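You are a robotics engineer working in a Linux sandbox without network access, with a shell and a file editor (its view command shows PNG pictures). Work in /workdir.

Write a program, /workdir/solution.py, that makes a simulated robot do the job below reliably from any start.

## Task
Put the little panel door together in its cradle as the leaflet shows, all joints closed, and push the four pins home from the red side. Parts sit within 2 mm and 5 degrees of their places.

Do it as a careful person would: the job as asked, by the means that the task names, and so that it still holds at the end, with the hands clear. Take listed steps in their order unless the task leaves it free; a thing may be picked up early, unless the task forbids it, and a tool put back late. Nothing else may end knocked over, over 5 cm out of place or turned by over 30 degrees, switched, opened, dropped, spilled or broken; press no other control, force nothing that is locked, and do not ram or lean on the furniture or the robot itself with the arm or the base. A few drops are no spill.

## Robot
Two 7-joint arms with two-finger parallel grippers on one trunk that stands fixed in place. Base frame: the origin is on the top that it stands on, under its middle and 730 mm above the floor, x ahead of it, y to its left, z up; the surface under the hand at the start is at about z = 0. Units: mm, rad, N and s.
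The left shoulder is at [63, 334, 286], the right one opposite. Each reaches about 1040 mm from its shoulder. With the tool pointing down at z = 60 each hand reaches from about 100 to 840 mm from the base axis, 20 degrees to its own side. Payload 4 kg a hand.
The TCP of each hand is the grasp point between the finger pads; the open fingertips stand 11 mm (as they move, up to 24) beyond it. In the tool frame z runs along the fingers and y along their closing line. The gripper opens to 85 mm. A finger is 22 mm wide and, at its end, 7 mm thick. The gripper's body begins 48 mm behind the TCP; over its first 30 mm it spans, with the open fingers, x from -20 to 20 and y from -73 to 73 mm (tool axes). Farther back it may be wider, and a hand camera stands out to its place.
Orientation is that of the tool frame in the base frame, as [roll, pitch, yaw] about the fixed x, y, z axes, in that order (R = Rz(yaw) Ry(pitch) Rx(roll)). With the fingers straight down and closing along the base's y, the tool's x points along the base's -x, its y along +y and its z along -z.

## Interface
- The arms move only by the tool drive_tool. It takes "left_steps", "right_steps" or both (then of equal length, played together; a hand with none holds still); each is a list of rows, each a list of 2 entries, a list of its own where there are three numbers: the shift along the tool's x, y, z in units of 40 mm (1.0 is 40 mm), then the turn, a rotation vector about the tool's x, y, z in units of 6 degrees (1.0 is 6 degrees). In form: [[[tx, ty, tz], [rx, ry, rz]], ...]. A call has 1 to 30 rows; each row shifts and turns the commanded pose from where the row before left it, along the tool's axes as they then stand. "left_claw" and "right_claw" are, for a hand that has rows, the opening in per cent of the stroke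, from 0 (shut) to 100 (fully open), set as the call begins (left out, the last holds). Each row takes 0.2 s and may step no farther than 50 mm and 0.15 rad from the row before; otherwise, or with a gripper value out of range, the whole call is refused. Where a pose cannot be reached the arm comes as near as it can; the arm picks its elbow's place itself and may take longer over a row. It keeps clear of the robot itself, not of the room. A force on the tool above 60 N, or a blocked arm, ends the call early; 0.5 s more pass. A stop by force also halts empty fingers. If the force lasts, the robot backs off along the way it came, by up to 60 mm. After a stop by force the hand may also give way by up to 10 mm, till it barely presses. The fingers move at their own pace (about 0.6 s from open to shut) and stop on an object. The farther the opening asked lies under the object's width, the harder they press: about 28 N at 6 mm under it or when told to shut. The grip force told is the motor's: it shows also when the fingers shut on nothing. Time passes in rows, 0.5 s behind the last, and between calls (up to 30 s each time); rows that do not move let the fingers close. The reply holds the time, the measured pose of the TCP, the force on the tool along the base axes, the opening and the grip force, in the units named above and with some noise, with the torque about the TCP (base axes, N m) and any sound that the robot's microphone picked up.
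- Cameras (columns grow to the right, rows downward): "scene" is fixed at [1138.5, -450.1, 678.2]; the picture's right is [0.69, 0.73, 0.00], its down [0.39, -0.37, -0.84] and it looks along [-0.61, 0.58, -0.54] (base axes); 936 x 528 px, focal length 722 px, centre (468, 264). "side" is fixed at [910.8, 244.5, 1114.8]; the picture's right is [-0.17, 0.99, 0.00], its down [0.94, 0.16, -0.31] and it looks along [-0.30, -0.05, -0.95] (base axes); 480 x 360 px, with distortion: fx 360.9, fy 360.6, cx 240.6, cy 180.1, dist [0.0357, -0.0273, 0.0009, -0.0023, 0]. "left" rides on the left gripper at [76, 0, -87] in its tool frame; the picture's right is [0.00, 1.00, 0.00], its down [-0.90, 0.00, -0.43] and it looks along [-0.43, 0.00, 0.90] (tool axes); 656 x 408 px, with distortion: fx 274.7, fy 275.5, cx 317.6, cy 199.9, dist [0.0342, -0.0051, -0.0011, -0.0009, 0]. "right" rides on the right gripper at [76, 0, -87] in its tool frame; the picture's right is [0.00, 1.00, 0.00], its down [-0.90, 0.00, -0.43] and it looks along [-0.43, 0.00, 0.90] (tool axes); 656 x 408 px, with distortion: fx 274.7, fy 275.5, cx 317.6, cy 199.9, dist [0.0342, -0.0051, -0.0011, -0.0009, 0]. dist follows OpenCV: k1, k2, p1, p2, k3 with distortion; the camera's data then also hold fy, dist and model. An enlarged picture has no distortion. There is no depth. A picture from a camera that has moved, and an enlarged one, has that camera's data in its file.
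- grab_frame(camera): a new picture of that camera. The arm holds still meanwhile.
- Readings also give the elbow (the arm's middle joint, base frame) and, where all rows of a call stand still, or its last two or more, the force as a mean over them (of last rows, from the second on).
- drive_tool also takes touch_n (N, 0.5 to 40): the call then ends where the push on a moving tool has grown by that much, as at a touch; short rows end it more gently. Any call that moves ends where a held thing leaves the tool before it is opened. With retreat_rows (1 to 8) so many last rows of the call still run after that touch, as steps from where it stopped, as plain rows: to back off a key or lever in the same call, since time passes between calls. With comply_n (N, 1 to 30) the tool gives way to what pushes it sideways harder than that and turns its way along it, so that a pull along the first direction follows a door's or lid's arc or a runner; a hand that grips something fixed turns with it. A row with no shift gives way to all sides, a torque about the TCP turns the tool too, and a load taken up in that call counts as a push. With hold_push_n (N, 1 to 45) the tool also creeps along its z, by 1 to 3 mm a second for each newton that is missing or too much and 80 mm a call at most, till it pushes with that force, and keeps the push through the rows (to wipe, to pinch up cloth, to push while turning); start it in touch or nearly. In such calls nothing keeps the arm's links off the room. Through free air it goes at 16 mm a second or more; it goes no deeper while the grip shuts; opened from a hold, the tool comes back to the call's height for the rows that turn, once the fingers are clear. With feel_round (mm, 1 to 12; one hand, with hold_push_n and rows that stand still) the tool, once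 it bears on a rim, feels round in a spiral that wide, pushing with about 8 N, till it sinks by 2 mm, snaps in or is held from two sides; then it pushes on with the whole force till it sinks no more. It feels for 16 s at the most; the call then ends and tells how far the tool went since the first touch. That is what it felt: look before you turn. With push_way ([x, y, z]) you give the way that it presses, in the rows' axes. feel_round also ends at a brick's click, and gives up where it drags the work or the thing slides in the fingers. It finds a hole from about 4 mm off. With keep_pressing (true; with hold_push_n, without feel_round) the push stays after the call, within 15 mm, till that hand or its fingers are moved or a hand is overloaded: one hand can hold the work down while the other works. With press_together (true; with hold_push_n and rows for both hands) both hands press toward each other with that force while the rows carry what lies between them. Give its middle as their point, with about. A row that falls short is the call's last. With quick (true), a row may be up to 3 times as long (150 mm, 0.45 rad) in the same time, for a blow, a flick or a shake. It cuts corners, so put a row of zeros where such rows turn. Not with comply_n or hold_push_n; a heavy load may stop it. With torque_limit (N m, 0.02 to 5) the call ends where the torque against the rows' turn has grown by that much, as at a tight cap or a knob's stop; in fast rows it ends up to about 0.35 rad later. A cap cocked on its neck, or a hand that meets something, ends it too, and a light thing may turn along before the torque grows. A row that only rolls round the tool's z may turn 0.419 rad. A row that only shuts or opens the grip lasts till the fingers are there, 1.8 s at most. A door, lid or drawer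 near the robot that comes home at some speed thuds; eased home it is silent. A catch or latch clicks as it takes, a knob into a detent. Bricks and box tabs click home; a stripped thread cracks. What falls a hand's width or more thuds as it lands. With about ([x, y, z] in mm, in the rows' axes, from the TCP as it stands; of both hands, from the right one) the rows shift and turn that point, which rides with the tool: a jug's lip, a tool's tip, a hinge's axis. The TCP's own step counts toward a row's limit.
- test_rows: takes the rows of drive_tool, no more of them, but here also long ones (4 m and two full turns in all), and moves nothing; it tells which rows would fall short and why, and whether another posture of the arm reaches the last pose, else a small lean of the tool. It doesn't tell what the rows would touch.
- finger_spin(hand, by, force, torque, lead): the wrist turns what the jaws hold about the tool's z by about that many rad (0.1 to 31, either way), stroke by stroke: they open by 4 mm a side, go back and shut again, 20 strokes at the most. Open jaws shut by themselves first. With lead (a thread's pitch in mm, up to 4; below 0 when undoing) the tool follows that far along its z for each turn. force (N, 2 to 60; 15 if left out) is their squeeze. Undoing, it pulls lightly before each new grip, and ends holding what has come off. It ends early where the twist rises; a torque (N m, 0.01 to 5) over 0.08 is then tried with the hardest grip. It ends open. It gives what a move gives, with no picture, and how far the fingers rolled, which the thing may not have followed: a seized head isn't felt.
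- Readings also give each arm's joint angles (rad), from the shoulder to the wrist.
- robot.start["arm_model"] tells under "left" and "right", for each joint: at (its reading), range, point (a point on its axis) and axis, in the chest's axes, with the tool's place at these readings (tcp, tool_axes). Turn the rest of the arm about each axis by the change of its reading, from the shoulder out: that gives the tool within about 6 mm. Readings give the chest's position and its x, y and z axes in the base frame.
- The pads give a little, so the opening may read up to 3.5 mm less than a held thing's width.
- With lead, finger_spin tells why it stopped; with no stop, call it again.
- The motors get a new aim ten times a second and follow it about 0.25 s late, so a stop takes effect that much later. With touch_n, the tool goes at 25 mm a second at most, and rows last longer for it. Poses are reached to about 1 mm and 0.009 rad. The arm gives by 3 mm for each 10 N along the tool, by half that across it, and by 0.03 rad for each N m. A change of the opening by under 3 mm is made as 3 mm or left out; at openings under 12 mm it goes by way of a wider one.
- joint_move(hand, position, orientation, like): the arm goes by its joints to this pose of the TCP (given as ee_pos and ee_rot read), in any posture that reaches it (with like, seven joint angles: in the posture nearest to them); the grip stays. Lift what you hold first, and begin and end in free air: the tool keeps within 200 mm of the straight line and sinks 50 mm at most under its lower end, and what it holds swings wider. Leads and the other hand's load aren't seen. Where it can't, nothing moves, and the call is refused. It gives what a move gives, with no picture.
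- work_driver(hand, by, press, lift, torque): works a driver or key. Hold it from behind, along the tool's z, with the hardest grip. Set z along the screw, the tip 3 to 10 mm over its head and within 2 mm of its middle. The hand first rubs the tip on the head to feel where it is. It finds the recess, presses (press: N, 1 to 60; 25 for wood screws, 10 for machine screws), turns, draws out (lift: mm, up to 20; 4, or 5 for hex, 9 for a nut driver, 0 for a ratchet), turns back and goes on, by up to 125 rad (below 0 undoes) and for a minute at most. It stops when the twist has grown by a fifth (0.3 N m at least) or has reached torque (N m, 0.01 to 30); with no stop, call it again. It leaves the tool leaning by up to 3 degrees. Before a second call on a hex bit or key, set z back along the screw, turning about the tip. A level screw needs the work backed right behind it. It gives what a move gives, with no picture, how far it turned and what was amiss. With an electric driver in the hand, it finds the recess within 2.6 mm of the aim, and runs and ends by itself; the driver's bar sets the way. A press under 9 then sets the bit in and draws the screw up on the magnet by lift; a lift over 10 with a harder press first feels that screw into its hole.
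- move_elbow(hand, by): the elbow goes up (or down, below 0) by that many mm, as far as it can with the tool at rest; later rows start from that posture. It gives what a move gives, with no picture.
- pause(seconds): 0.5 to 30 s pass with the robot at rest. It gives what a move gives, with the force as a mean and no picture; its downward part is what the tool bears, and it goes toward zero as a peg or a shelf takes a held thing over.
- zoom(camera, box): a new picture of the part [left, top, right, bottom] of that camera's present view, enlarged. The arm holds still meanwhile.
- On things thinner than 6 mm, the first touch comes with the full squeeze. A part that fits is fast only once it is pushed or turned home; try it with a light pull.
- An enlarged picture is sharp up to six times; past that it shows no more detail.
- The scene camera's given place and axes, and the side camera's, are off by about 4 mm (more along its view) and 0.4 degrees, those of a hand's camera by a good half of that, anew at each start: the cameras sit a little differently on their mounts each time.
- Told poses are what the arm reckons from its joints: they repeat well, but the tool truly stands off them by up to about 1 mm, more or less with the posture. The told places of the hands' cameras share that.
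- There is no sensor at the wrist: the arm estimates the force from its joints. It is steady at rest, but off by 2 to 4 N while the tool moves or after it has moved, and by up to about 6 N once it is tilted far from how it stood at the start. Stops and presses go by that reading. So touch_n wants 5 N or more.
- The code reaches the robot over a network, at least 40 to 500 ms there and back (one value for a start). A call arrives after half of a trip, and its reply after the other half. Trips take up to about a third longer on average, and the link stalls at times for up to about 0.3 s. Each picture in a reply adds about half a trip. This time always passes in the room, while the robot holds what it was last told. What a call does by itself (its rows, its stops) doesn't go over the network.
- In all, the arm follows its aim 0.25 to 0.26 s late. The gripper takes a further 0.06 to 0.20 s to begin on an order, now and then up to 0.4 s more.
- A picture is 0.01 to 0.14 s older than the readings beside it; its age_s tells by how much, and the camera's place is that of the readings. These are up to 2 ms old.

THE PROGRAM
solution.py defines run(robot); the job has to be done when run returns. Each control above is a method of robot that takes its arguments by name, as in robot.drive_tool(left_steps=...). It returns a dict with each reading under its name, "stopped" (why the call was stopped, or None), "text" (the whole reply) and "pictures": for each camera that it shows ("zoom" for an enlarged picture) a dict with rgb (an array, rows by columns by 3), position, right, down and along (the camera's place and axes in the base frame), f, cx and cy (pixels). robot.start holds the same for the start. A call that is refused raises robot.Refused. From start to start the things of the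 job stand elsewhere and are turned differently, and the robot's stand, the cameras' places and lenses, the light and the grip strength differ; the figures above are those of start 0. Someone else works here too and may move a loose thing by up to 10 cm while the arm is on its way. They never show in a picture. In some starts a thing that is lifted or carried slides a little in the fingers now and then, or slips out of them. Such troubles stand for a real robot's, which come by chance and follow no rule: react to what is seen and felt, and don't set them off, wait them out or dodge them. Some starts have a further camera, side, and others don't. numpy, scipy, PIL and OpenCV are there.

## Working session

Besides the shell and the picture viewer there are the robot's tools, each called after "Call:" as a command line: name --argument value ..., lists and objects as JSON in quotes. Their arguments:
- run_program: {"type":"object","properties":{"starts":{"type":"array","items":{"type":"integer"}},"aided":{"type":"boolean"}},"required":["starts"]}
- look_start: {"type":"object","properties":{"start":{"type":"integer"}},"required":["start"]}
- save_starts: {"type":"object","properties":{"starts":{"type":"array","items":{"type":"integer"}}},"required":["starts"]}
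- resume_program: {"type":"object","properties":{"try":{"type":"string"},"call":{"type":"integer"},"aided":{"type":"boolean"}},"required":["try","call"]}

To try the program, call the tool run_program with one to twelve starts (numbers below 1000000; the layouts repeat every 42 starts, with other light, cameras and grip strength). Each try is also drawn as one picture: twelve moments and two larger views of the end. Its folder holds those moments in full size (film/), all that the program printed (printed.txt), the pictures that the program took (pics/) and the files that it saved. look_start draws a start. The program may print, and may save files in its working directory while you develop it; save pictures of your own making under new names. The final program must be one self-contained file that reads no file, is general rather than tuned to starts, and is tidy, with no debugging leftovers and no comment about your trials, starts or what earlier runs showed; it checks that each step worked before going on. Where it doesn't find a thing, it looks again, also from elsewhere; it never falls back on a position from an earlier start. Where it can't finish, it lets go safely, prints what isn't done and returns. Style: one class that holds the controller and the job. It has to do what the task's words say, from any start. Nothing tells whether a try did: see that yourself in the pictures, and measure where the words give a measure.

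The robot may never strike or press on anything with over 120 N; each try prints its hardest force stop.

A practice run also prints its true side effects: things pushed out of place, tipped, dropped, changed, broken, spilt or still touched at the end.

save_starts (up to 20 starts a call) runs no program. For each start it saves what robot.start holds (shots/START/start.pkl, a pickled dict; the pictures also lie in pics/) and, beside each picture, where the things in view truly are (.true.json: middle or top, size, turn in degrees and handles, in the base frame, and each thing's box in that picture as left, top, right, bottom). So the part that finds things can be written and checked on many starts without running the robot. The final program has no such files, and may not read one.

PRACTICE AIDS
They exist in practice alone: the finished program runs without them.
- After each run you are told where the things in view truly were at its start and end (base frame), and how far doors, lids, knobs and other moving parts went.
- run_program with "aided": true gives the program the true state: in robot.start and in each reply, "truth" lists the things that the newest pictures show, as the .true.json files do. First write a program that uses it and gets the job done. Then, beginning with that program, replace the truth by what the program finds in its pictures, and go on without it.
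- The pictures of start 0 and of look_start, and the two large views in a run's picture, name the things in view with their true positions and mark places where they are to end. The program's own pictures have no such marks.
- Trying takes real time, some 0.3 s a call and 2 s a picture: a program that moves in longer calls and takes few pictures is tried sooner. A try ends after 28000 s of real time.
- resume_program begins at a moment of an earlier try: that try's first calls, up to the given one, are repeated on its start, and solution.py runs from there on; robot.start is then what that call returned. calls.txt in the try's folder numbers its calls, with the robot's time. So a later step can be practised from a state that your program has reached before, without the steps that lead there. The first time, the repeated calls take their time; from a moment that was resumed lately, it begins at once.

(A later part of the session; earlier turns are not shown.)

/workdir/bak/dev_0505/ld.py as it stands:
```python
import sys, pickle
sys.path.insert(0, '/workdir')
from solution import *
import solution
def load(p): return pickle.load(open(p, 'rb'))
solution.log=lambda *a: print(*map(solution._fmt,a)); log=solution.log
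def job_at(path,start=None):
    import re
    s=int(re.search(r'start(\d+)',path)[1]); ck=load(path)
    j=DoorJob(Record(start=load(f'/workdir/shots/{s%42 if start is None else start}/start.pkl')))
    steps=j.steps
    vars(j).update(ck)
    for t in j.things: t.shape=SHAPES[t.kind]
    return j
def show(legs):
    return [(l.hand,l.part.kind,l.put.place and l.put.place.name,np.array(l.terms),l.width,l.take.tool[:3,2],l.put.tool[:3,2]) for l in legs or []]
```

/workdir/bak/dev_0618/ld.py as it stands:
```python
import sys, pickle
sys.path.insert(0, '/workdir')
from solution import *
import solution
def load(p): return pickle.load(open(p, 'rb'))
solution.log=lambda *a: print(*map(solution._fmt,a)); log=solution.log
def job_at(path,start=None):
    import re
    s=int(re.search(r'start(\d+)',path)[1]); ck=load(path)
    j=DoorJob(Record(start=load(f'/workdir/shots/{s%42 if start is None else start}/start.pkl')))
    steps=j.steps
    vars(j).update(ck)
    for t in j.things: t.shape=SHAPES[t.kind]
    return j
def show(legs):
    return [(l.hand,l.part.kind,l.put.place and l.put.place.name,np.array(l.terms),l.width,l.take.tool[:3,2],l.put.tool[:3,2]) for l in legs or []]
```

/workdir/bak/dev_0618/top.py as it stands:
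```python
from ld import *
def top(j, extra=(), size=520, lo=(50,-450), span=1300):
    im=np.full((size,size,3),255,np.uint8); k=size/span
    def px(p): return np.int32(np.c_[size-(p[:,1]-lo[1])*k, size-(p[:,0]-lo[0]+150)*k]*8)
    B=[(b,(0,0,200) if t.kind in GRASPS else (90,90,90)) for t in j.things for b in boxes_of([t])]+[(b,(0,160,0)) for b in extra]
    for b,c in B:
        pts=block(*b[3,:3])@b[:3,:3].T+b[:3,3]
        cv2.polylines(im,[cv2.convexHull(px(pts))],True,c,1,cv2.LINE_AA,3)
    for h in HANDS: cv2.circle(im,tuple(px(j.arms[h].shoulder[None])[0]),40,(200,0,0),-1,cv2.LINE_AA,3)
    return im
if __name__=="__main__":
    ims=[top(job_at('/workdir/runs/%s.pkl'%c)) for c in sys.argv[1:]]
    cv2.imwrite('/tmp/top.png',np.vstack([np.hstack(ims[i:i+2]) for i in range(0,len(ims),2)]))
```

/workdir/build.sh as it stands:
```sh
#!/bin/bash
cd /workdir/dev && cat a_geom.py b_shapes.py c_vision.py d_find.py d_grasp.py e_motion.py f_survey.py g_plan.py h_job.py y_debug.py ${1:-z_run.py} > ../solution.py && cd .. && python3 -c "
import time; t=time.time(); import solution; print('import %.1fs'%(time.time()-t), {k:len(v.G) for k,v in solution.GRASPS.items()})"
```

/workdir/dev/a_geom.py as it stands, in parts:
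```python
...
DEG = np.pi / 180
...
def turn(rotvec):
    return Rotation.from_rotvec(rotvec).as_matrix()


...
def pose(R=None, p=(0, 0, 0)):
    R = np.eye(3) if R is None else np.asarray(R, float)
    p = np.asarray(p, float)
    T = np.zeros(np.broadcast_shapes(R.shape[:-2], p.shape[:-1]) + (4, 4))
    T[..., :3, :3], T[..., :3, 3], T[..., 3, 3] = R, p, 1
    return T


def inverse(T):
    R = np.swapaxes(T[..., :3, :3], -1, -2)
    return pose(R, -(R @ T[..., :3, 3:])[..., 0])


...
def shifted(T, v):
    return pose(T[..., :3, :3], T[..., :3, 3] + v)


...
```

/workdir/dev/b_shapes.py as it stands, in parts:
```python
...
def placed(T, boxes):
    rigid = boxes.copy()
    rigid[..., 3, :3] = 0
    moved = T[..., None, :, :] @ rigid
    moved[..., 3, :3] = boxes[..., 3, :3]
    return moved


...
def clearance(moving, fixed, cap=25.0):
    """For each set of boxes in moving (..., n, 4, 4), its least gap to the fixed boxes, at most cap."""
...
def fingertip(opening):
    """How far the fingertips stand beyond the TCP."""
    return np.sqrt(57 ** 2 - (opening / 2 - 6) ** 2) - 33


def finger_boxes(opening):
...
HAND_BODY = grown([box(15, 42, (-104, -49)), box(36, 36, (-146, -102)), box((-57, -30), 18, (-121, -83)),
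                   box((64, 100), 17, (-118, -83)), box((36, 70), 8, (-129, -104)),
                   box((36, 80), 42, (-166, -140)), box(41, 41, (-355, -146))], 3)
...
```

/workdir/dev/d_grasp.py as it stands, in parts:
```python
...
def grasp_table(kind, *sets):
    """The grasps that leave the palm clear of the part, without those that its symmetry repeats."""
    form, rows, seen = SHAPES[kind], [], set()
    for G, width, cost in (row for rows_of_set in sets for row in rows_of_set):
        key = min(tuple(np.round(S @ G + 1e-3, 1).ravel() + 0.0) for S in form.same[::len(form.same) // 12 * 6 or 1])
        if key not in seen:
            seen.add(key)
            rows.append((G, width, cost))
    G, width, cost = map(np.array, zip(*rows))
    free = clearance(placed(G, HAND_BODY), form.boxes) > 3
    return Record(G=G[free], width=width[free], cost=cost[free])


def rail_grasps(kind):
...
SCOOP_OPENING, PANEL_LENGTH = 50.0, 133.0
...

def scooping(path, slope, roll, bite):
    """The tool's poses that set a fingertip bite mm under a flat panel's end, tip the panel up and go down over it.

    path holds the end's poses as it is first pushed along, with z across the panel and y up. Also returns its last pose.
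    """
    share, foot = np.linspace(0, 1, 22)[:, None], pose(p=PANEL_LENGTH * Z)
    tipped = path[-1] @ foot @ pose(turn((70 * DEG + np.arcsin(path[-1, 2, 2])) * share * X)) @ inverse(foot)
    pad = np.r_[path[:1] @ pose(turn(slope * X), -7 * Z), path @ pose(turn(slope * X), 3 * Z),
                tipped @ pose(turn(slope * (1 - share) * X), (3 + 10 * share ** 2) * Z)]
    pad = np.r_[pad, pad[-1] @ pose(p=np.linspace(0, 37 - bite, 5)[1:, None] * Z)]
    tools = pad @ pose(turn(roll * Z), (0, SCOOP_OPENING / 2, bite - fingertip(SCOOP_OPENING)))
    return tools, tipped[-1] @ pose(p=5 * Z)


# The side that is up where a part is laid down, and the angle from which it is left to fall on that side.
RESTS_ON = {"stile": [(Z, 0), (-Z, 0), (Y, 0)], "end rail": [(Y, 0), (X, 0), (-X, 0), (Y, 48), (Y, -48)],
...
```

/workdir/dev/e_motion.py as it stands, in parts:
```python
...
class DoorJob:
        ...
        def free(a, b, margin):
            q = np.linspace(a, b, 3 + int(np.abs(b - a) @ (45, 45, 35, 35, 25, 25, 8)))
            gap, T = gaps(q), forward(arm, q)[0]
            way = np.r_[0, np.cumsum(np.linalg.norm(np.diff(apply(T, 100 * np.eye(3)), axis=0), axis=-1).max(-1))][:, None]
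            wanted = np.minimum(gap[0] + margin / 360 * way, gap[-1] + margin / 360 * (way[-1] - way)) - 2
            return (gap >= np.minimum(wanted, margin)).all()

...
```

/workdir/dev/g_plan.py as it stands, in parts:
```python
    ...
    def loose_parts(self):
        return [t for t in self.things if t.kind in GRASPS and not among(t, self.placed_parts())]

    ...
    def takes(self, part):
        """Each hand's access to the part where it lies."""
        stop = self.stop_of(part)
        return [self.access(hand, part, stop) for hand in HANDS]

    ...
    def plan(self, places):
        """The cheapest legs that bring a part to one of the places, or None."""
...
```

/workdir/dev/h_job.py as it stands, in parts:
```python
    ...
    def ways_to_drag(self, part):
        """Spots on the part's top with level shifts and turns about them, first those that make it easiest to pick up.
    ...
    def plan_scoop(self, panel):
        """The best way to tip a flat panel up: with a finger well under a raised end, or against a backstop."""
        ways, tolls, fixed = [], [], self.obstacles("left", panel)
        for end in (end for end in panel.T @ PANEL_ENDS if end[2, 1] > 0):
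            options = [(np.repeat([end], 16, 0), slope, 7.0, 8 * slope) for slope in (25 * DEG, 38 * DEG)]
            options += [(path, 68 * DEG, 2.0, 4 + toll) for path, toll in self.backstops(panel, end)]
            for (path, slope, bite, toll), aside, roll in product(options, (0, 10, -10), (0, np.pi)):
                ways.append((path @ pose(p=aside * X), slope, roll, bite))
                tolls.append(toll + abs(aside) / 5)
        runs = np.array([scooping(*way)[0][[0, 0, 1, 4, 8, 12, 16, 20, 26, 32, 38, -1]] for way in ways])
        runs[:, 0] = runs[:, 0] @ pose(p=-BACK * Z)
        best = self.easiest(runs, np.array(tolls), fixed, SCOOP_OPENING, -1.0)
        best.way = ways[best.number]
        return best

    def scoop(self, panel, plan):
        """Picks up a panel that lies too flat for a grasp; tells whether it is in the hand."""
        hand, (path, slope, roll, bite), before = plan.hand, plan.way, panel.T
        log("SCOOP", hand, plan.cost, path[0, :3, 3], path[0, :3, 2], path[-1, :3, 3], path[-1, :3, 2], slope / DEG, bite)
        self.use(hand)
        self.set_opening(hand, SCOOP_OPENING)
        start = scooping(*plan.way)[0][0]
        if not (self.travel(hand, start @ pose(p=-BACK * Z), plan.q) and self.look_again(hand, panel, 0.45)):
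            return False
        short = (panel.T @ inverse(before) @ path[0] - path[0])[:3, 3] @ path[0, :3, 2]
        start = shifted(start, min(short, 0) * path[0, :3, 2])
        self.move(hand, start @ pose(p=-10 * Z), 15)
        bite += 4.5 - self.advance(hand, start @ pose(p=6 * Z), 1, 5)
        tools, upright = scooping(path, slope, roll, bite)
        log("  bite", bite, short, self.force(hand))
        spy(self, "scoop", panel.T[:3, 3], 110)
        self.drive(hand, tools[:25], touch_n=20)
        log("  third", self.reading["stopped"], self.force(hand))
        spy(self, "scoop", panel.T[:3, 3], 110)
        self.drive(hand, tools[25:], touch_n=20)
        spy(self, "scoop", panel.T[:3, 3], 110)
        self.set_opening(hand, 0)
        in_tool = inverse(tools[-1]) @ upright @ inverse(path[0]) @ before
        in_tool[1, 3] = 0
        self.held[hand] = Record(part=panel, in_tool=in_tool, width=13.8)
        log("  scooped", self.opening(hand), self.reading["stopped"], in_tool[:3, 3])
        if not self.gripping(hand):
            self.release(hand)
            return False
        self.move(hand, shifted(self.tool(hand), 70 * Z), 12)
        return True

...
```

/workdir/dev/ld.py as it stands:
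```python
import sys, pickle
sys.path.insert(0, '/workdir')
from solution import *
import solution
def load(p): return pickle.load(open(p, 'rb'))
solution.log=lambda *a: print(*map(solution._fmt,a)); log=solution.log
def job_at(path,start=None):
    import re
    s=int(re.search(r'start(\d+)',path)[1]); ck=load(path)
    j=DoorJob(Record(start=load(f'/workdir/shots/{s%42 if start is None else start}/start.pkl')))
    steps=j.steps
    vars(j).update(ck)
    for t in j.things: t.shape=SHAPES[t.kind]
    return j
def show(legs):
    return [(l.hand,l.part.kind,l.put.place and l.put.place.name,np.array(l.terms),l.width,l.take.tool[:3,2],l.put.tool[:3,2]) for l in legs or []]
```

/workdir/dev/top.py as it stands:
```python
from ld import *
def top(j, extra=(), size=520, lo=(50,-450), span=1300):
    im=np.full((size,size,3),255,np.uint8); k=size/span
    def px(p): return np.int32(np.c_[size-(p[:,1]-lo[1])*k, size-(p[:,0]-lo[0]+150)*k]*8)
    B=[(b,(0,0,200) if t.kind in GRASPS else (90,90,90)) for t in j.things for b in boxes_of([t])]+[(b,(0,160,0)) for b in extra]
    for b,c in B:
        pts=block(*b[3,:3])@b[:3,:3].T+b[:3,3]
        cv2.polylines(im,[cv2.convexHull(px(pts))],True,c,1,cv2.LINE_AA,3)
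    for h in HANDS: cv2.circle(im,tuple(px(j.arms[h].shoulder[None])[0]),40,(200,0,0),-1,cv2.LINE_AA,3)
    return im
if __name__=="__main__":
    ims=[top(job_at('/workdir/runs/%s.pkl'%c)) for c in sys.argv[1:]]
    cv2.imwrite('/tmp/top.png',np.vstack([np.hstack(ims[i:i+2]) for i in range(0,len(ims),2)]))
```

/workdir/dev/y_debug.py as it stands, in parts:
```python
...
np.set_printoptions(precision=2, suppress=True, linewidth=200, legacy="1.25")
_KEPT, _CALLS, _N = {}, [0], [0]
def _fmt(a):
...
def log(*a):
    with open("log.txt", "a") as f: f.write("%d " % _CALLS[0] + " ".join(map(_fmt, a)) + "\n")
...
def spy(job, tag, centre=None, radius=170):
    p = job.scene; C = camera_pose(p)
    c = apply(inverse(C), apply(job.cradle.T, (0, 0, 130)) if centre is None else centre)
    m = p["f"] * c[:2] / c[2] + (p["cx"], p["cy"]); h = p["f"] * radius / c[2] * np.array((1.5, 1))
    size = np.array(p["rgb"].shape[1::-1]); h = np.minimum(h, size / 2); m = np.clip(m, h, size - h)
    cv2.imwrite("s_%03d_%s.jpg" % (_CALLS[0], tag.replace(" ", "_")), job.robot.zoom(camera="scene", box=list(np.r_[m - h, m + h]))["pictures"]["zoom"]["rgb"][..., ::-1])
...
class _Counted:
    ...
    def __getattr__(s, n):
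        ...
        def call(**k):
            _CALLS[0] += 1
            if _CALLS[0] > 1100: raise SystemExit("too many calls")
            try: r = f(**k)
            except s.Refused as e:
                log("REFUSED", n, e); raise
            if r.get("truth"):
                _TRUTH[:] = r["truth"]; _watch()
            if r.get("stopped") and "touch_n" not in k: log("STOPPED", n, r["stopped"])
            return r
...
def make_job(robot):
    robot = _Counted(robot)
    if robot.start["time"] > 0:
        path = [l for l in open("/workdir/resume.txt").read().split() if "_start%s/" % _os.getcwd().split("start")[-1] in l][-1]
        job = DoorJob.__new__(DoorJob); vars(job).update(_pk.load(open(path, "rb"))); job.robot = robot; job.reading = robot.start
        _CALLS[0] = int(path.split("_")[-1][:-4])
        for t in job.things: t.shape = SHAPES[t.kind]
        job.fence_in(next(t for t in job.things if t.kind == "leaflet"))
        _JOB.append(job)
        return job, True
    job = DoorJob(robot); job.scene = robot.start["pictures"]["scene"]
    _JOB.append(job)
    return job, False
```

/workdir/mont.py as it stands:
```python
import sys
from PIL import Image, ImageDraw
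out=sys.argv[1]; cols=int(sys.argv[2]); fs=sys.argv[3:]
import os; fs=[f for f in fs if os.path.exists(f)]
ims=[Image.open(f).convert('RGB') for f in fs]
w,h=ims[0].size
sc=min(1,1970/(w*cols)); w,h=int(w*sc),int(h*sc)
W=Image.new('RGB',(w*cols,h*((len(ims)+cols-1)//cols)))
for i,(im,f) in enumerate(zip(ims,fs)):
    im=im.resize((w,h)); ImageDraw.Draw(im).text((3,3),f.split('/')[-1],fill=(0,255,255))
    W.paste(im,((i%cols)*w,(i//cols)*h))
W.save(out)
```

View /tmp/m.jpg

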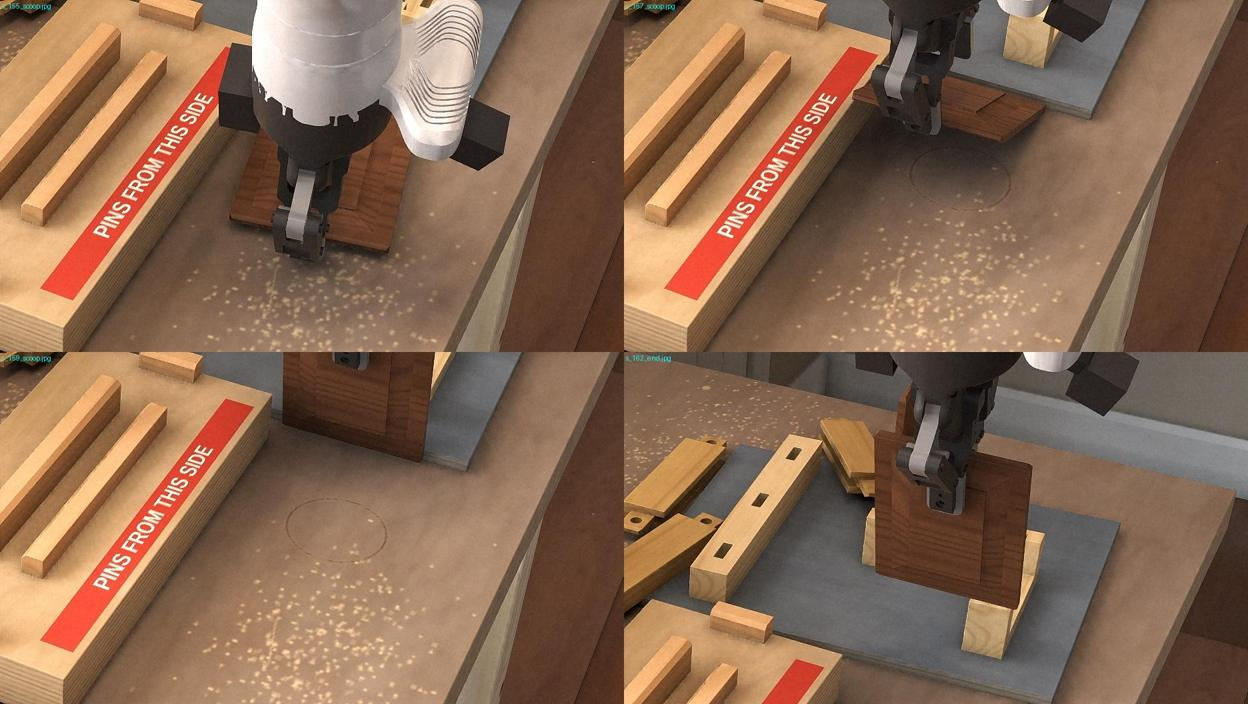

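```bash
cd /workdir && python3 - <<'EOF'
p='dev/d_grasp.py'; s=open(p).read()
a=s.index('def scooping'); b=s.index('# The side that is up')
s=s[:a]+'''def scooping(path, slope, roll, bite):
    """The tool's poses that set a fingertip bite mm under a flat panel's end, tip the panel up and go down over it.

    path holds the end's poses as it is first pushed along, with z across the panel and y up. In the last pose
    the panel's foot lies in the plane on which the fingers close.
    """
    share, foot = np.linspace(0, 1, 22)[:, None], pose(p=PANEL_LENGTH * Z)
    tipped = path[-1] @ foot @ pose(turn((58 * DEG + np.arcsin(path[-1, 2, 2])) * share * X)) @ inverse(foot)
    pad = np.r_[path[:1] @ pose(turn(slope * X), -7 * Z), path @ pose(turn(slope * X), 3 * Z),
                tipped @ pose(turn((slope + (13 * DEG - slope) * share) * X), (3 + 10 * share ** 2) * Z)]
    pad = np.r_[pad, pad[-1] @ pose(p=np.linspace(0, 37 - bite, 5)[1:, None] * Z)]
    return pad @ pose(turn(roll * Z), (0, SCOOP_OPENING / 2, bite - fingertip(SCOOP_OPENING)))


'''+s[b:]
open(p,'w').write(s)
p='dev/h_job.py'; s=open(p).read()
s=s.replace('scooping(*way)[0][[0, 0,','scooping(*way)[[0, 0,').replace('scooping(*plan.way)[0][0]','scooping(*plan.way)[0]')
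s=s.replace('tools, upright = scooping(','tools = scooping(')
s=s.replace('''        in_tool = inverse(tools[-1]) @ upright @ inverse(path[0]) @ before
        in_tool[1, 3] = 0
''','''        in_tool = pose(p=((inverse(start) @ panel.T)[0, 3], 0, 42))
''')
open(p,'w').write(s)
EOF
cat > dev/z_scoop.py <<'EOF'
def run(robot):
    job, resumed = make_job(robot)
    panel = min((t for t in job.loose_parts() if t.kind == "panel"), key=lambda t: t.T[2, 3])
    log(job.scoop(panel, job.plan_scoop(panel)))
    spy(job, "end", panel.T[:3, 3], 110)
    log(panel.T[:3, 3], [t["centre"] for t in _TRUTH if "walnut" in t["name"]])
EOF
echo /workdir/runs/024_start3/ck_150.pkl >> resume.txt; ./build.sh z_scoop.py; sed -n 8,12p runs/024_start3/calls.txt | cut -c1-100; tail -14 runs/024_start3/calls.txt | cut -c1-60
```

```text
import 2.3s {'stile': 756, 'end rail': 1168, 'centre rail': 584, 'panel': 104, 'pin': 712}
8 15.3 s joint_move
9 15.4 s zoom
10 21.5 s joint_move
11 25.3 s joint_move
12 25.4 s zoom
150 327.9 s zoom
151 332.6 s drive_tool
152 334.6 s joint_move
153 334.6 s zoom
154 337.1 s drive_tool
155 341.0 s drive_tool
156 341.1 s zoom
157 347.6 s drive_tool
158 347.7 s zoom
159 353.8 s drive_tool
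160 353.9 s zoom
161 355.1 s drive_tool
162 357.5 s drive_tool
163 357.6 s zoom
```

Call:
resume_program --try "024_start3" --call 150 --aided true

```text
start 3: the program ran to its end; ended at 354 s after 14 calls; force stops 0; side effects: door panel0 is still touched; picture: runs/025_start3/film.png
truly, at the start (base frame, mm): door cradle middle [510.0, 180.0, 32.0], turned 90.0 degrees; oak stile middle [536.0, -76.0, 27.0], turned -178.0 degrees; oak stile middle [539.0, -146.0, 27.0], turned -178.0 degrees; drawbore pin middle [545.0, -105.0, 16.0], turned -76.0 degrees; drawbore pin middle [613.0, -189.0, 17.0], turned 76.0 degrees; drawbore pin middle [652.0, -178.0, 16.0], turned -9.0 degrees; drawbore pin middle [466.0, -260.0, 17.0], turned 93.0 degrees; oak end rail middle [402.0, 383.0, 18.0], turned 167.0 degrees; oak centre rail middle [486.0, 605.0, 18.0], turned 29.0 degrees; oak end rail middle [369.0, 528.0, 14.0], turned -5.0 degrees; raised walnut panel middle [648.0, 441.0, 78.0], turned 91.0 degrees; raised walnut panel middle [551.0, 519.0, 78.0], turned 91.0 degrees; door leaflet middle [261.0, 194.0, 133.0], turned 91.0 degrees; rail and panel board middle [547.0, 479.0, 25.0], turned 91.0 degrees; stile and pin board middle [539.0, -161.0, 18.0], turned 92.0 degrees
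truly, at the end (base frame, mm): door cradle middle [510.0, 180.0, 32.0], turned 90.0 degrees; oak stile middle [536.0, -76.0, 27.0], turned -178.0 degrees; oak stile middle [539.0, -146.0, 27.0], turned -178.0 degrees; drawbore pin middle [545.0, -105.0, 16.0], turned -76.0 degrees; drawbore pin middle [613.0, -189.0, 17.0], turned 76.0 degrees; drawbore pin middle [652.0, -178.0, 16.0], turned -9.0 degrees; drawbore pin middle [466.0, -260.0, 17.0], turned 93.0 degrees; oak end rail middle [403.0, 384.0, 18.0], turned 167.0 degrees; oak centre rail middle [486.0, 606.0, 18.0], turned 30.0 degrees; oak end rail middle [368.0, 528.0, 14.0], turned -4.0 degrees; raised walnut panel middle [632.0, 335.0, 134.0], turned 2.0 degrees; raised walnut panel middle [551.0, 520.0, 78.0], turned 92.0 degrees; rail and panel board middle [547.0, 480.0, 25.0], turned 92.0 degrees; door leaflet middle [261.0, 194.0, 133.0], turned 91.0 degrees; black star knob middle [415.0, -605.0, 14.0], turned -90.0 degrees; new featherboard middle [316.0, -505.0, 7.0], turned 176.0 degrees
```

```bash
cd /workdir && cut -c1-250 runs/025_start3/log.txt
```

```text
150 SCOOP left 5.68 [657.1 198.1 5.0] [-0.2 1.0 0.0] [631.9 224.2 5.2] [-0.0 1.0 0.0] 68.00 2.00
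153 hover panel [0.3 0.2 0.8][-0.3 -0.2 -0.1] 0.65 230.65 0.89
155     advance True 3.61 [0.8 -1.1 3.7] 50.50
156   bite 2.89 0.16 [1.4 -0.1 0.2]
158 TRUTH-OFF raised walnut panel [632.0 295.0 26.0] 2.00 112 38.79
158   third None [0.7 -0.5 -0.5]
160 TRUTH-OFF raised walnut panel [632.0 324.0 59.0] 2.00 151 80.43
162 TRUTH-OFF raised walnut panel [631.0 334.0 63.0] 2.00 161 90.72
162   scooped 13.90 None [0.4 0.0 42.0]
163 True
164 [630.4 336.0 131.6] ((632.00 335.00 134.00) (551.00 520.00 78.00))
```

```bash
cd /workdir && python3 - <<'EOF'
p='dev/y_debug.py'; s=open(p).read()
s=s.replace('_KEPT, _CALLS, _N = {}, [0], [0]','_KEPT, _CALLS, _N, _LIMIT = {}, [0], [0], [1100]')
s=s.replace('if _CALLS[0] > 1100:','if _CALLS[0] > _LIMIT[0]:')
s=s.replace('''        job = DoorJob.__new__''','''        path, _, budget = path.partition(":")
        job = DoorJob.__new__''')
s=s.replace('''        for t in job.things: t.shape''','''        _LIMIT[0] = _CALLS[0] + int(budget or 130)
        for t in job.things: t.shape''')
open(p,'w').write(s)
EOF
cat dev/z_run.py dev/sm.sh; ./build.sh
```

```text
def run(robot):
    job, resumed = make_job(robot)
    job.run()
    job.look("left", job.cradle.T[:3, 3] + 120 * Z, 200, 400); log("END", job.reading["time"], truths(job)); job.park("left"); spy(job, "end")
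#!/bin/bash
# summary of a batch: sm.sh RUNNUMBER
for d in /workdir/runs/$1_start*; do echo "== $(basename $d) $(tail -1 $d/printed.txt | cut -c1-150)"; grep -E "${2:-FAILED|SLIPPED|RETRY|TRUTH-OFF|STOPPED|gone|search|door found|PRESS|DRAG}" $d/log.txt | cut -c1-${3:-130} | head -${4:-14}; done
import 1.8s {'stile': 756, 'end rail': 1168, 'centre rail': 584, 'panel': 104, 'pin': 712}
```

Call:
resume_program --try "018_start8" --call 186 --aided true

```text
start 8: the program crashed; ended at 691 s after 130 calls; force stops 0; side effects: none; picture: runs/026_start8/film.png
truly, at the start (base frame, mm): door cradle middle [523.0, 98.0, 32.0], turned -81.0 degrees; oak stile middle [287.0, -17.0, 27.0], turned -46.0 degrees; oak stile middle [311.0, -113.0, 27.0], turned 135.0 degrees; drawbore pin middle [370.0, -216.0, 16.0], turned -121.0 degrees; drawbore pin middle [106.0, -89.0, 12.0], turned -144.0 degrees; drawbore pin middle [392.0, -131.0, 16.0], turned 128.0 degrees; drawbore pin middle [323.0, -302.0, 16.0], turned -39.0 degrees; oak end rail middle [848.0, 346.0, 18.0], turned 168.0 degrees; oak centre rail middle [699.0, 219.0, 18.0], turned -71.0 degrees; oak end rail middle [611.0, 360.0, 18.0], turned 126.0 degrees; raised walnut panel middle [799.0, 200.0, 78.0], turned 51.0 degrees; raised walnut panel middle [777.0, 322.0, 78.0], turned 51.0 degrees; door leaflet middle [326.0, 319.0, 133.0], turned 48.0 degrees; stile and pin board middle [301.0, -124.0, 18.0], turned 45.0 degrees
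truly, at the end (base frame, mm): door cradle middle [583.0, 165.0, 32.0], turned -47.0 degrees; oak stile middle [586.0, 288.0, 55.0], turned -117.0 degrees; oak stile middle [311.0, -113.0, 27.0], turned 135.0 degrees; drawbore pin middle [370.0, -216.0, 16.0], turned -121.0 degrees; drawbore pin middle [106.0, -89.0, 12.0], turned -144.0 degrees; drawbore pin middle [392.0, -131.0, 16.0], turned 128.0 degrees; drawbore pin middle [323.0, -302.0, 16.0], turned -39.0 degrees; oak end rail middle [768.0, 482.0, 14.0], turned -142.0 degrees; oak centre rail middle [517.0, 323.0, 55.0], turned -117.0 degrees; oak end rail middle [568.0, 425.0, 18.0], turned -120.0 degrees; raised walnut panel middle [799.0, 202.0, 78.0], turned 50.0 degrees; raised walnut panel middle [778.0, 324.0, 78.0], turned 50.0 degrees; rail and panel board middle [748.0, 297.0, 25.0], turned 50.0 degrees
too many calls
```

Call:
resume_program --try "018_start5" --call 243 --aided true

```text
start 5: the program crashed; ended at 657 s after 130 calls; force stops 0; side effects: none; picture: runs/027_start5/film.png
truly, at the start (base frame, mm): door cradle middle [460.0, 130.0, 32.0], turned 90.0 degrees; oak stile middle [469.0, -76.0, 27.0], turned -12.0 degrees; oak stile middle [500.0, -160.0, 27.0], turned 180.0 degrees; drawbore pin middle [547.0, -204.0, 16.0], turned 11.0 degrees; drawbore pin middle [384.0, -203.0, 16.0], turned -7.0 degrees; drawbore pin middle [662.0, -118.0, 26.0], turned 70.0 degrees; drawbore pin middle [487.0, -210.0, 17.0], turned -56.0 degrees; oak end rail middle [449.0, 651.0, 9.0], turned -29.0 degrees; oak centre rail middle [665.0, 402.0, 15.0], turned 180.0 degrees; oak end rail middle [354.0, 552.0, 18.0], turned -27.0 degrees; raised walnut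 panel middle [600.0, 395.0, 78.0], turned 90.0 degrees; raised walnut panel middle [505.0, 475.0, 78.0], turned 90.0 degrees; stile and pin board middle [500.0, -175.0, 18.0], turned 90.0 degrees; orange featherboard middle [266.0, -460.0, 7.0], turned -179.0 degrees; rail and panel board middle [500.0, 435.0, 25.0], turned 90.0 degrees; new featherboard middle [266.0, -555.0, 7.0], turned 176.0 degrees
truly, at the end (base frame, mm): door cradle middle [460.0, 130.0, 32.0], turned 90.0 degrees; oak stile middle [460.0, 130.0, 57.0], turned -90.0 degrees; oak stile middle [500.0, -160.0, 27.0], turned 180.0 degrees; drawbore pin middle [547.0, -204.0, 16.0], turned 11.0 degrees; drawbore pin middle [384.0, -203.0, 16.0], turned -7.0 degrees; drawbore pin middle [662.0, -118.0, 26.0], turned 70.0 degrees; drawbore pin middle [487.0, -210.0, 17.0], turned -56.0 degrees; oak end rail middle [459.0, 13.0, 134.0], turned 90.0 degrees; oak centre rail middle [460.0, 130.0, 134.0], turned -90.0 degrees; oak end rail middle [460.0, 247.0, 134.0], turned -90.0 degrees; raised walnut panel middle [599.0, 395.0, 78.0], turned 90.0 degrees; raised walnut panel middle [459.0, 71.0, 134.0], turned 90.0 degrees; rail and panel board middle [499.0, 435.0, 25.0], turned 90.0 degrees; black star knob middle [365.0, -655.0, 14.0], turned -90.0 degrees; new featherboard middle [266.0, -555.0, 7.0], turned 176.0 degrees
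too many calls
```

```bash
cd /workdir && for r in 026_start8 027_start5; do echo == $r; grep -E "PLAN|FAILED|RETRY|SLIP|RESULT|DRAG|dragged|found|gone|search|STOPPED|TRUTH-OFF|closed" runs/$r/log.txt | cut -c1-170 | head -50; done
```

```text
== 026_start8
186 search left [849.9 345.1 0.0] Counter({'rail': 1})
187 TRUTH-OFF door cradle [583.0 165.0 32.0] -47.00 0 88.96
187 TRUTH-OFF oak stile [585.0 288.0 55.0] -117.00 91 198.81
187 TRUTH-OFF oak end rail [850.0 347.0 18.0] 167.00 90 426.03
187 TRUTH-OFF oak centre rail [516.0 324.0 56.0] -117.00 90 238.99
187 TRUTH-OFF oak end rail [568.0 425.0 18.0] -120.00 94 349.49
193 found end rail [850.5 346.5 18.8] 0.82 363.82 0.69
202 PLAN first end rail () -1.50 382.80
202 DRAG end rail [851.9 346.1 27.6] [-22.5 39.0 0.0] 0.00 -6.96
208 TRUTH-OFF oak end rail [843.0 377.0 18.0] 179.00 91 32.21
208   dragged None [-22.2 43.1 2.6] [6.4 0.9 6.6]
210 TRUTH-OFF oak end rail [842.0 379.0 18.0] -180.00 90 34.41
210 TRUTH-OFF oak centre rail [517.0 324.0 56.0] -117.00 90 238.95
210 search left [829.4 385.0 0.0] Counter({'rail': 1})
217 found end rail [843.2 378.1 18.7] 0.81 342.92 0.70
226 PLAN first end rail () -1.50 440.00
226 DRAG end rail [842.8 353.2 28.4] [-22.5 39.0 0.0] 0.00 -7.59
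232 TRUTH-OFF oak end rail [831.0 412.0 18.0] -168.00 90 37.25
232 TRUTH-OFF oak centre rail [517.0 324.0 55.0] -117.00 90 239.29
232   dragged None [-21.4 43.8 1.6] [0.9 3.0 8.3]
234 TRUTH-OFF oak end rail [831.0 414.0 16.0] -167.00 95 39.26
234 search left [820.5 415.7 0.0] Counter({'rail': 1})
242 found end rail [831.4 412.9 16.6] 0.82 382.36 0.73
249 PLAN first end rail () -1.50 495.90
249 DRAG end rail [831.7 412.6 25.7] [-39.0 22.5 0.0] 0.00 -9.35
255 TRUTH-OFF oak end rail [791.0 441.0 18.0] -155.00 90 49.62
255   dragged None [-40.4 24.8 3.2] [2.2 -1.1 8.4]
257 TRUTH-OFF oak end rail [790.0 443.0 16.0] -155.00 94 51.58
257 search left [792.7 435.1 0.0] Counter({'rail': 1})
265 found end rail [790.5 441.8 18.0] 0.86 513.42 0.78
269 PLAN first end rail () -1.50 549.90
269 DRAG end rail [779.9 462.5 25.3] [22.5 -39.0 0.0] 0.00 -9.40
274 TRUTH-OFF oak end rail [819.0 404.0 18.0] -150.00 90 47.15
274   dragged None [27.2 -40.9 3.4] [-2.3 3.0 10.0]
276 TRUTH-OFF oak end rail [821.0 406.0 17.0] -149.00 94 46.87
276 search left [812.8 402.4 0.0] Counter({'rail': 1})
283 found end rail [821.6 405.2 18.3] 0.83 390.49 0.72
289 PLAN first end rail () -1.50 603.70
289 DRAG end rail [809.2 425.5 26.1] [-39.0 22.5 0.0] 0.00 -9.40
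292 TRUTH-OFF oak stile [586.0 288.0 55.0] -117.00 92 199.12
294 TRUTH-OFF oak end rail [784.0 434.0 18.0] -145.00 90 47.15
294 TRUTH-OFF oak centre rail [517.0 323.0 55.0] -117.00 90 238.34
294   dragged None [-40.0 24.9 2.5] [3.9 -1.6 8.8]
296 TRUTH-OFF oak end rail [783.0 438.0 17.0] -145.00 94 50.46
296 search left [782.5 427.9 0.0] Counter({'rail': 1})
304 found end rail [783.4 436.9 19.0] 0.83 520.47 0.80
308 PLAN first end rail () -1.50 659.00
308 DRAG end rail [784.3 437.5 26.9] [-22.5 39.0 0.0] 0.00 -9.40
314 TRUTH-OFF oak end rail [766.0 481.0 14.0] -141.00 95 47.35
314   dragged None [-22.3 41.9 -2.3] [1.6 0.1 4.3]
== 027_start5
243 PLAN centre rail ((left None [8.8 7.5 4.4] 19.70 [-0.3 0.7 -0.7] [0.7 0.0 -0.7]) (left centre rail [0.4 1.7 0.8] 36.00 [0.9 0.0 -0.5] [0.5 -0.0 -0.9])) -1.50 453.20
253 closed [6.7 -12.5 15.5][0.3 -0.7 -0.3] 29.30 [-4.0 -2.6 0.2]
255 FAILED centre rail
255 PLAN centre rail ((left None [8.8 11.4 0.4] 19.70 [-0.2 0.7 -0.7] [0.7 0.0 -0.7]) (left centre rail [0.0 1.7 0.7] 36.00 [0.9 0.0 -0.5] [0.5 -0.0 -0.9])) -1.50 479.40
265 closed [7.0 -13.2 15.7][0.1 -0.4 0.1] 29.30 [-3.9 -3.8 2.8]
267 FAILED centre rail
267 PLAN centre rail ((left None [8.8 15.5 0.4] 19.70 [-0.2 0.7 -0.7] [0.7 0.0 -0.7]) (left centre rail [0.0 1.7 0.7] 36.00 [0.9 0.0 -0.5] [0.5 -0.0 -0.9])) -1.50 498.60
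277 closed [6.2 -11.5 15.6][0.1 -0.4 -0.5] 29.30 [-5.4 -3.8 0.7]
279 FAILED centre rail
279 PLAN centre rail ((left None [8.8 19.0 0.4] 19.70 [-0.2 0.7 -0.7] [0.7 0.0 -0.7]) (left centre rail [0.0 1.7 0.7] 36.00 [0.9 0.0 -0.5] [0.5 -0.0 -0.9])) -1.50 518.60
289 closed [4.3 -11.2 15.9][0.0 -0.4 0.2] 29.30 [-3.2 -5.3 0.9]
291 FAILED centre rail
291 PLAN centre rail ((left None [8.8 21.6 0.4] 19.70 [-0.2 0.7 -0.7] [0.7 0.0 -0.7]) (left centre rail [0.0 1.7 0.7] 36.00 [0.9 0.0 -0.5] [0.5 -0.0 -0.9])) 0.80 537.60
301 closed [5.6 -12.8 14.9][0.0 -0.0 0.4] 29.30 [-4.5 -2.1 1.9]
303 FAILED centre rail
303 PLAN centre rail ((left centre rail [1.8 5.0 0.9] 36.00 [-0.2 0.9 -0.5] [0.5 -0.0 -0.9])) 0.80 556.80
314 closed [-0.2 -0.6 0.0][-0.0 -0.3 -0.0] 36.10 [-4.5 -3.8 -1.0]
333 RESULT centre rail 0.86 0.08 ([0.1 0.1] [0.4 0.4]) st[0,0,57]/0 ra[-117,0,134]/180 ra[0,1,134]/180 ra[117,0,134]/180
333 PLAN first panel ((left first panel [0.0 0.0 0.0] 13.80 [0.0 -0.0 -1.0] [-0.0 0.0 -1.0])) 0.80 602.40
344 closed [0.7 0.4 -0.6][0.2 -0.3 -0.4] 14.10 [-0.4 -1.4 1.7]
364 RESULT first panel 0.62 0.56 ([0.6 0.6] [2.0 1.6]) st[0,0,57]/0 ra[-117,0,134]/180 ra[0,0,134]/180 ra[117,0,134]/180 pa[-59,1,134]/0
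364 PLAN second panel ((left second panel [0.0 0.0 0.0] 13.80 [-0.0 0.0 -1.0] [0.0 0.0 -1.0])) 0.80 646.40
```

```bash
cd /workdir && sed -n 1,22p runs/027_start5/log.txt | cut -c1-200; ls runs/027_start5/*.jpg | head -8; ls runs/026_start8/ck*; cd dev; python3 top.py 026_start8/ck_202 026_start8/ck_226 027_start5/ck_255 026_start8/ck_308; cd ..; python3 mont.py /tmp/m.jpg 2 runs/027_start5/o_24*hover.jpg runs/027_start5/o_25*hover.jpg
```

```text
243 PLAN centre rail ((left None [8.8 7.5 4.4] 19.70 [-0.3 0.7 -0.7] [0.7 0.0 -0.7]) (left centre rail [0.4 1.7 0.8] 36.00 [0.9 0.0 -0.5] [0.5 -0.0 -0.9])) -1.50 453.20
246 hover centre rail [-0.1 0.4 -0.6][0.2 -0.2 -0.1] 0.81 106.55 0.79
248     advance True 0.12 [-3.5 -4.1 -0.3] 29.30
249 hover centre rail [0.3 -0.4 0.2][0.1 -0.0 -0.1] 0.83 36.58 0.62
253     advance False 21.05 [-4.0 -2.6 0.2] 29.30
253 closed [6.7 -12.5 15.5][0.3 -0.7 -0.3] 29.30 [-4.0 -2.6 0.2]
255 FAILED centre rail
255 CHECKPOINT centre rail 479.40
255 PLAN centre rail ((left None [8.8 11.4 0.4] 19.70 [-0.2 0.7 -0.7] [0.7 0.0 -0.7]) (left centre rail [0.0 1.7 0.7] 36.00 [0.9 0.0 -0.5] [0.5 -0.0 -0.9])) -1.50 479.40
258 hover centre rail [-0.2 3.8 -0.5][0.1 -0.1 -0.1] 0.85 106.20 0.80
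260     advance True 2.00 [-5.4 -3.6 0.2] 29.30
261 hover centre rail [0.1 -0.2 0.1][0.1 0.0 -0.1] 0.86 36.57 0.62
265     advance False 21.68 [-3.9 -3.8 2.8] 29.30
265 closed [7.0 -13.2 15.7][0.1 -0.4 0.1] 29.30 [-3.9 -3.8 2.8]
267 FAILED centre rail
267 CHECKPOINT centre rail 498.60
267 PLAN centre rail ((left None [8.8 15.5 0.4] 19.70 [-0.2 0.7 -0.7] [0.7 0.0 -0.7]) (left centre rail [0.0 1.7 0.7] 36.00 [0.9 0.0 -0.5] [0.5 -0.0 -0.9])) -1.50 498.60
270 hover centre rail [0.7 1.0 -0.3][0.1 -0.2 0.4] 0.81 106.63 0.81
272     advance True 1.30 [-4.6 -4.3 -0.6] 29.30
273 hover centre rail [0.4 -0.4 0.2][0.1 -0.0 -0.1] 0.87 35.05 0.59
277     advance False 20.31 [-5.4 -3.8 0.7] 29.30
277 closed [6.2 -11.5 15.6][0.1 -0.4 -0.5] 29.30 [-5.4 -3.8 0.7]
runs/027_start5/o_246_hover.jpg
runs/027_start5/o_249_hover.jpg
runs/027_start5/o_258_hover.jpg
runs/027_start5/o_261_hover.jpg
runs/027_start5/o_270_hover.jpg
runs/027_start5/o_273_hover.jpg
runs/027_start5/o_282_hover.jpg
runs/027_start5/o_285_hover.jpg
runs/026_start8/ck_202.pkl
runs/026_start8/ck_226.pkl
runs/026_start8/ck_249.pkl
runs/026_start8/ck_269.pkl
runs/026_start8/ck_289.pkl
runs/026_start8/ck_308.pkl
```

View /tmp/top.png

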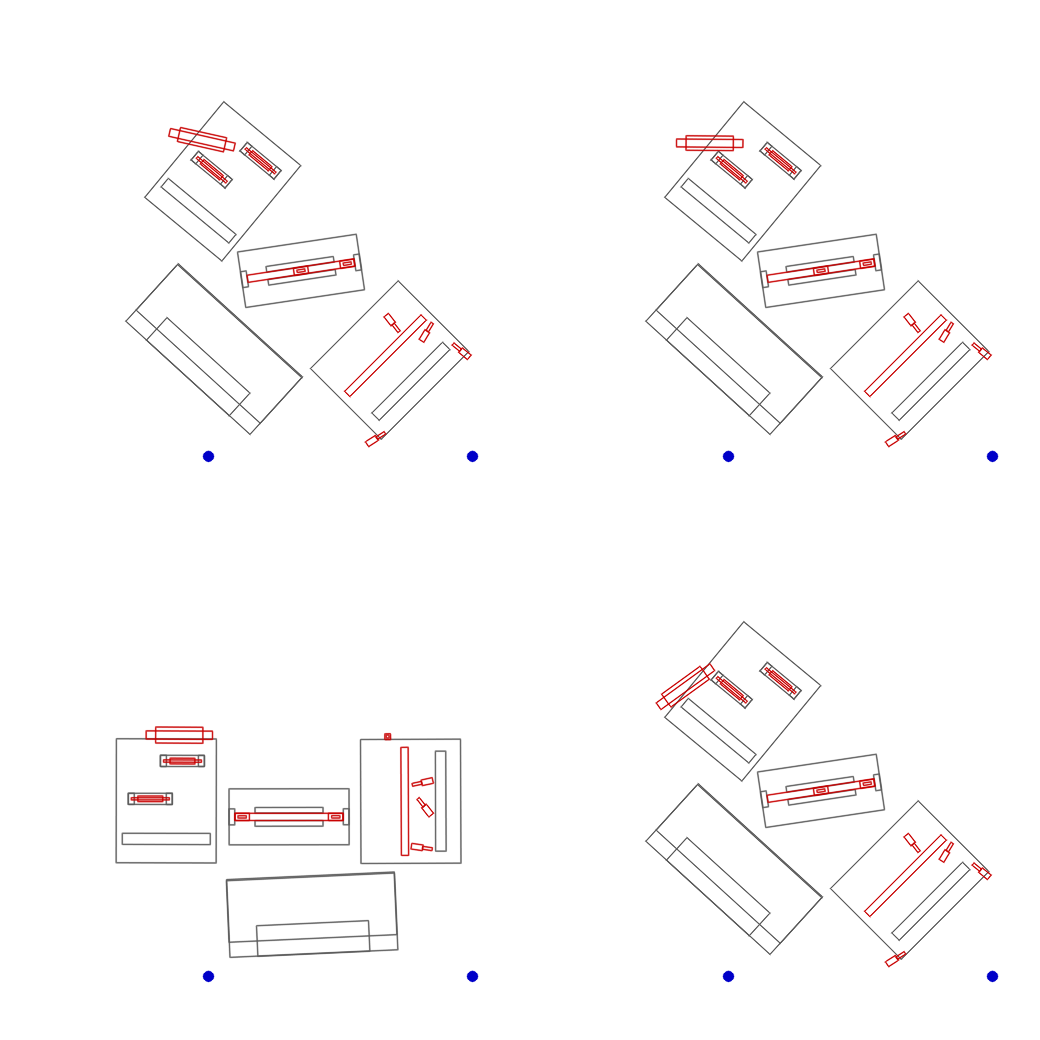

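View /tmp/m.jpg

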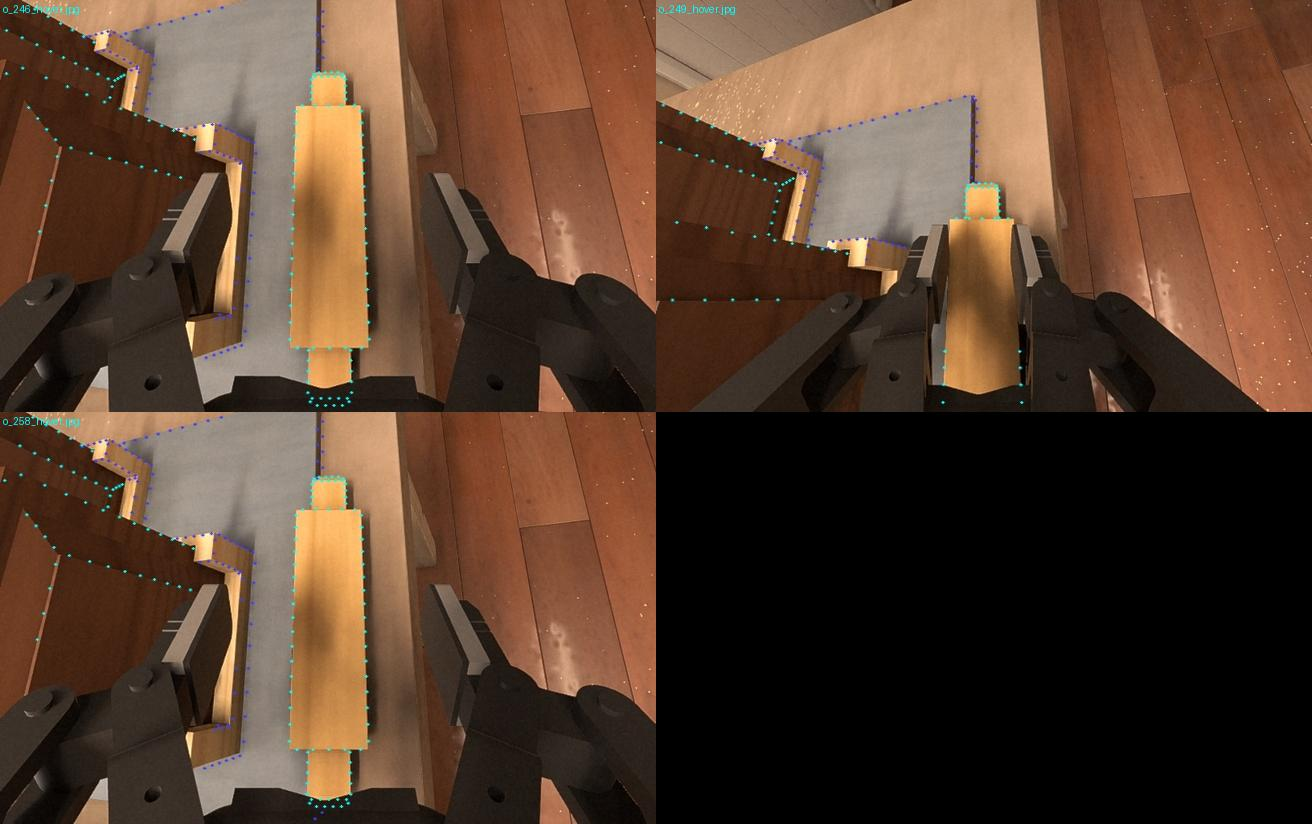

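```bash
cd /workdir && python3 - <<'EOF'
p='dev/d_grasp.py'; s=open(p).read()
s=s.replace('"""The grasps that leave the palm clear of the part, without','"""The grasps that leave the open hand clear of the part, without')
s=s.replace('''    free = clearance(placed(G, HAND_BODY), form.boxes) > 3
''','''    free = clearance(placed(G, HAND_BODY), form.boxes) > 3
    for each in np.unique(width):
        free[width == each] &= clearance(placed(G[width == each], finger_boxes(each + 7)), form.boxes) > 1.5
''')
open(p,'w').write(s)
EOF
./build.sh; cd dev; cat > w5.py <<'EOF'
from ld import *
import time,inspect
for c in sys.argv[1:]:
    j=job_at('/workdir/runs/%s.pkl'%c)
    step=next(s for s in j.steps if any(not p.part for p in s)); places=[p for p in step if not p.part]
    print(c,show(j.plan(places)),j.least_room)
    p=max((t for t in j.loose_parts() if t.kind==places[0].kind),key=lambda t:np.linalg.norm(t.T[:3,3]))
    print(p.T[:3,3],[t.total.min() for t in j.takes(p)])
    t=time.time(); w=j.ways_to_drag(p); print(time.time()-t,len(w))
    T=p.T
    for spot,way,a in w[:5]:
        p.T=shifted(T,way); tk=[round(t.total.min(),1) for t in j.takes(p)]; legs=j.plan(places); print(spot,way,tk,legs and [round(l.cost,1) for l in legs]); p.T=T
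EOF
python3 w5.py 026_start8/ck_202 026_start8/ck_249 026_start8/ck_308 018_start5/ck_243
```

```text
import 1.6s {'stile': 752, 'end rail': 1092, 'centre rail': 546, 'panel': 104, 'pin': 712}
026_start8/ck_202 [] -1.5
[851.94 346.06  18.57] [inf, inf]
2.308840274810791 80
[851.94 346.06  27.57] [-22.5   38.97   0.  ] [inf, inf] None
[851.94 346.06  27.57] [-45.    77.94   0.  ] [inf, inf] None
[862.3  392.11  27.46] [-38.97  22.5    0.  ] [inf, inf] None
[857.12 369.09  27.51] [-45.    77.94   0.  ] [inf, inf] None
[841.58 300.01  27.69] [-77.94 -45.     0.  ] [inf, inf] None
026_start8/ck_249 [] -1.5
[831.67 412.62  16.63] [inf, inf]
2.005725383758545 78
[831.67 412.62  25.75] [-38.97  22.5    0.  ] [inf, inf] None
[837.31 389.78  27.65] [-38.97  22.5    0.  ] [inf, inf] None
[820.41 458.29  21.94] [-45.   0.   0.] [inf, inf] None
[826.04 435.45  23.84] [-38.97  22.5    0.  ] [inf, inf] None
[820.41 458.29  21.94] [-38.97  22.5    0.  ] [inf, inf] None
026_start8/ck_308 [] -1.5
[784.32 437.48  17.48] [5.200724180824323, inf]
1.8838272094726562 65
[784.32 437.48  26.86] [-22.5   38.97   0.  ] [2.7, inf] None
[770.49 456.54  25.31] [-22.5   38.97   0.  ] [2.7, inf] None
[798.14 418.41  28.41] [-22.5   38.97   0.  ] [2.7, inf] None
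[756.66 475.6   23.77] [-22.5   38.97   0.  ] [2.7, inf] None
[811.97 399.35  29.96] [-22.5   38.97   0.  ] [2.7, inf] None
018_start5/ck_243 [] -1.5
[663.16 402.87  15.14] [inf, inf]
2.9555954933166504 70
[663.16 402.87  24.76] [ 0. 45.  0.] [5.7, inf] [6.5]
[663.16 402.87  24.76] [ 0. 90.  0.] [4.6, inf] [5.4]
[663.13 379.27  24.87] [ 0. 45.  0.] [5.7, inf] [6.5]
[663.18 426.47  24.66] [ 0. 45.  0.] [5.7, inf] [6.5]
[663.13 379.27  24.87] [ 0. 90.  0.] [4.6, inf] [5.4]
```

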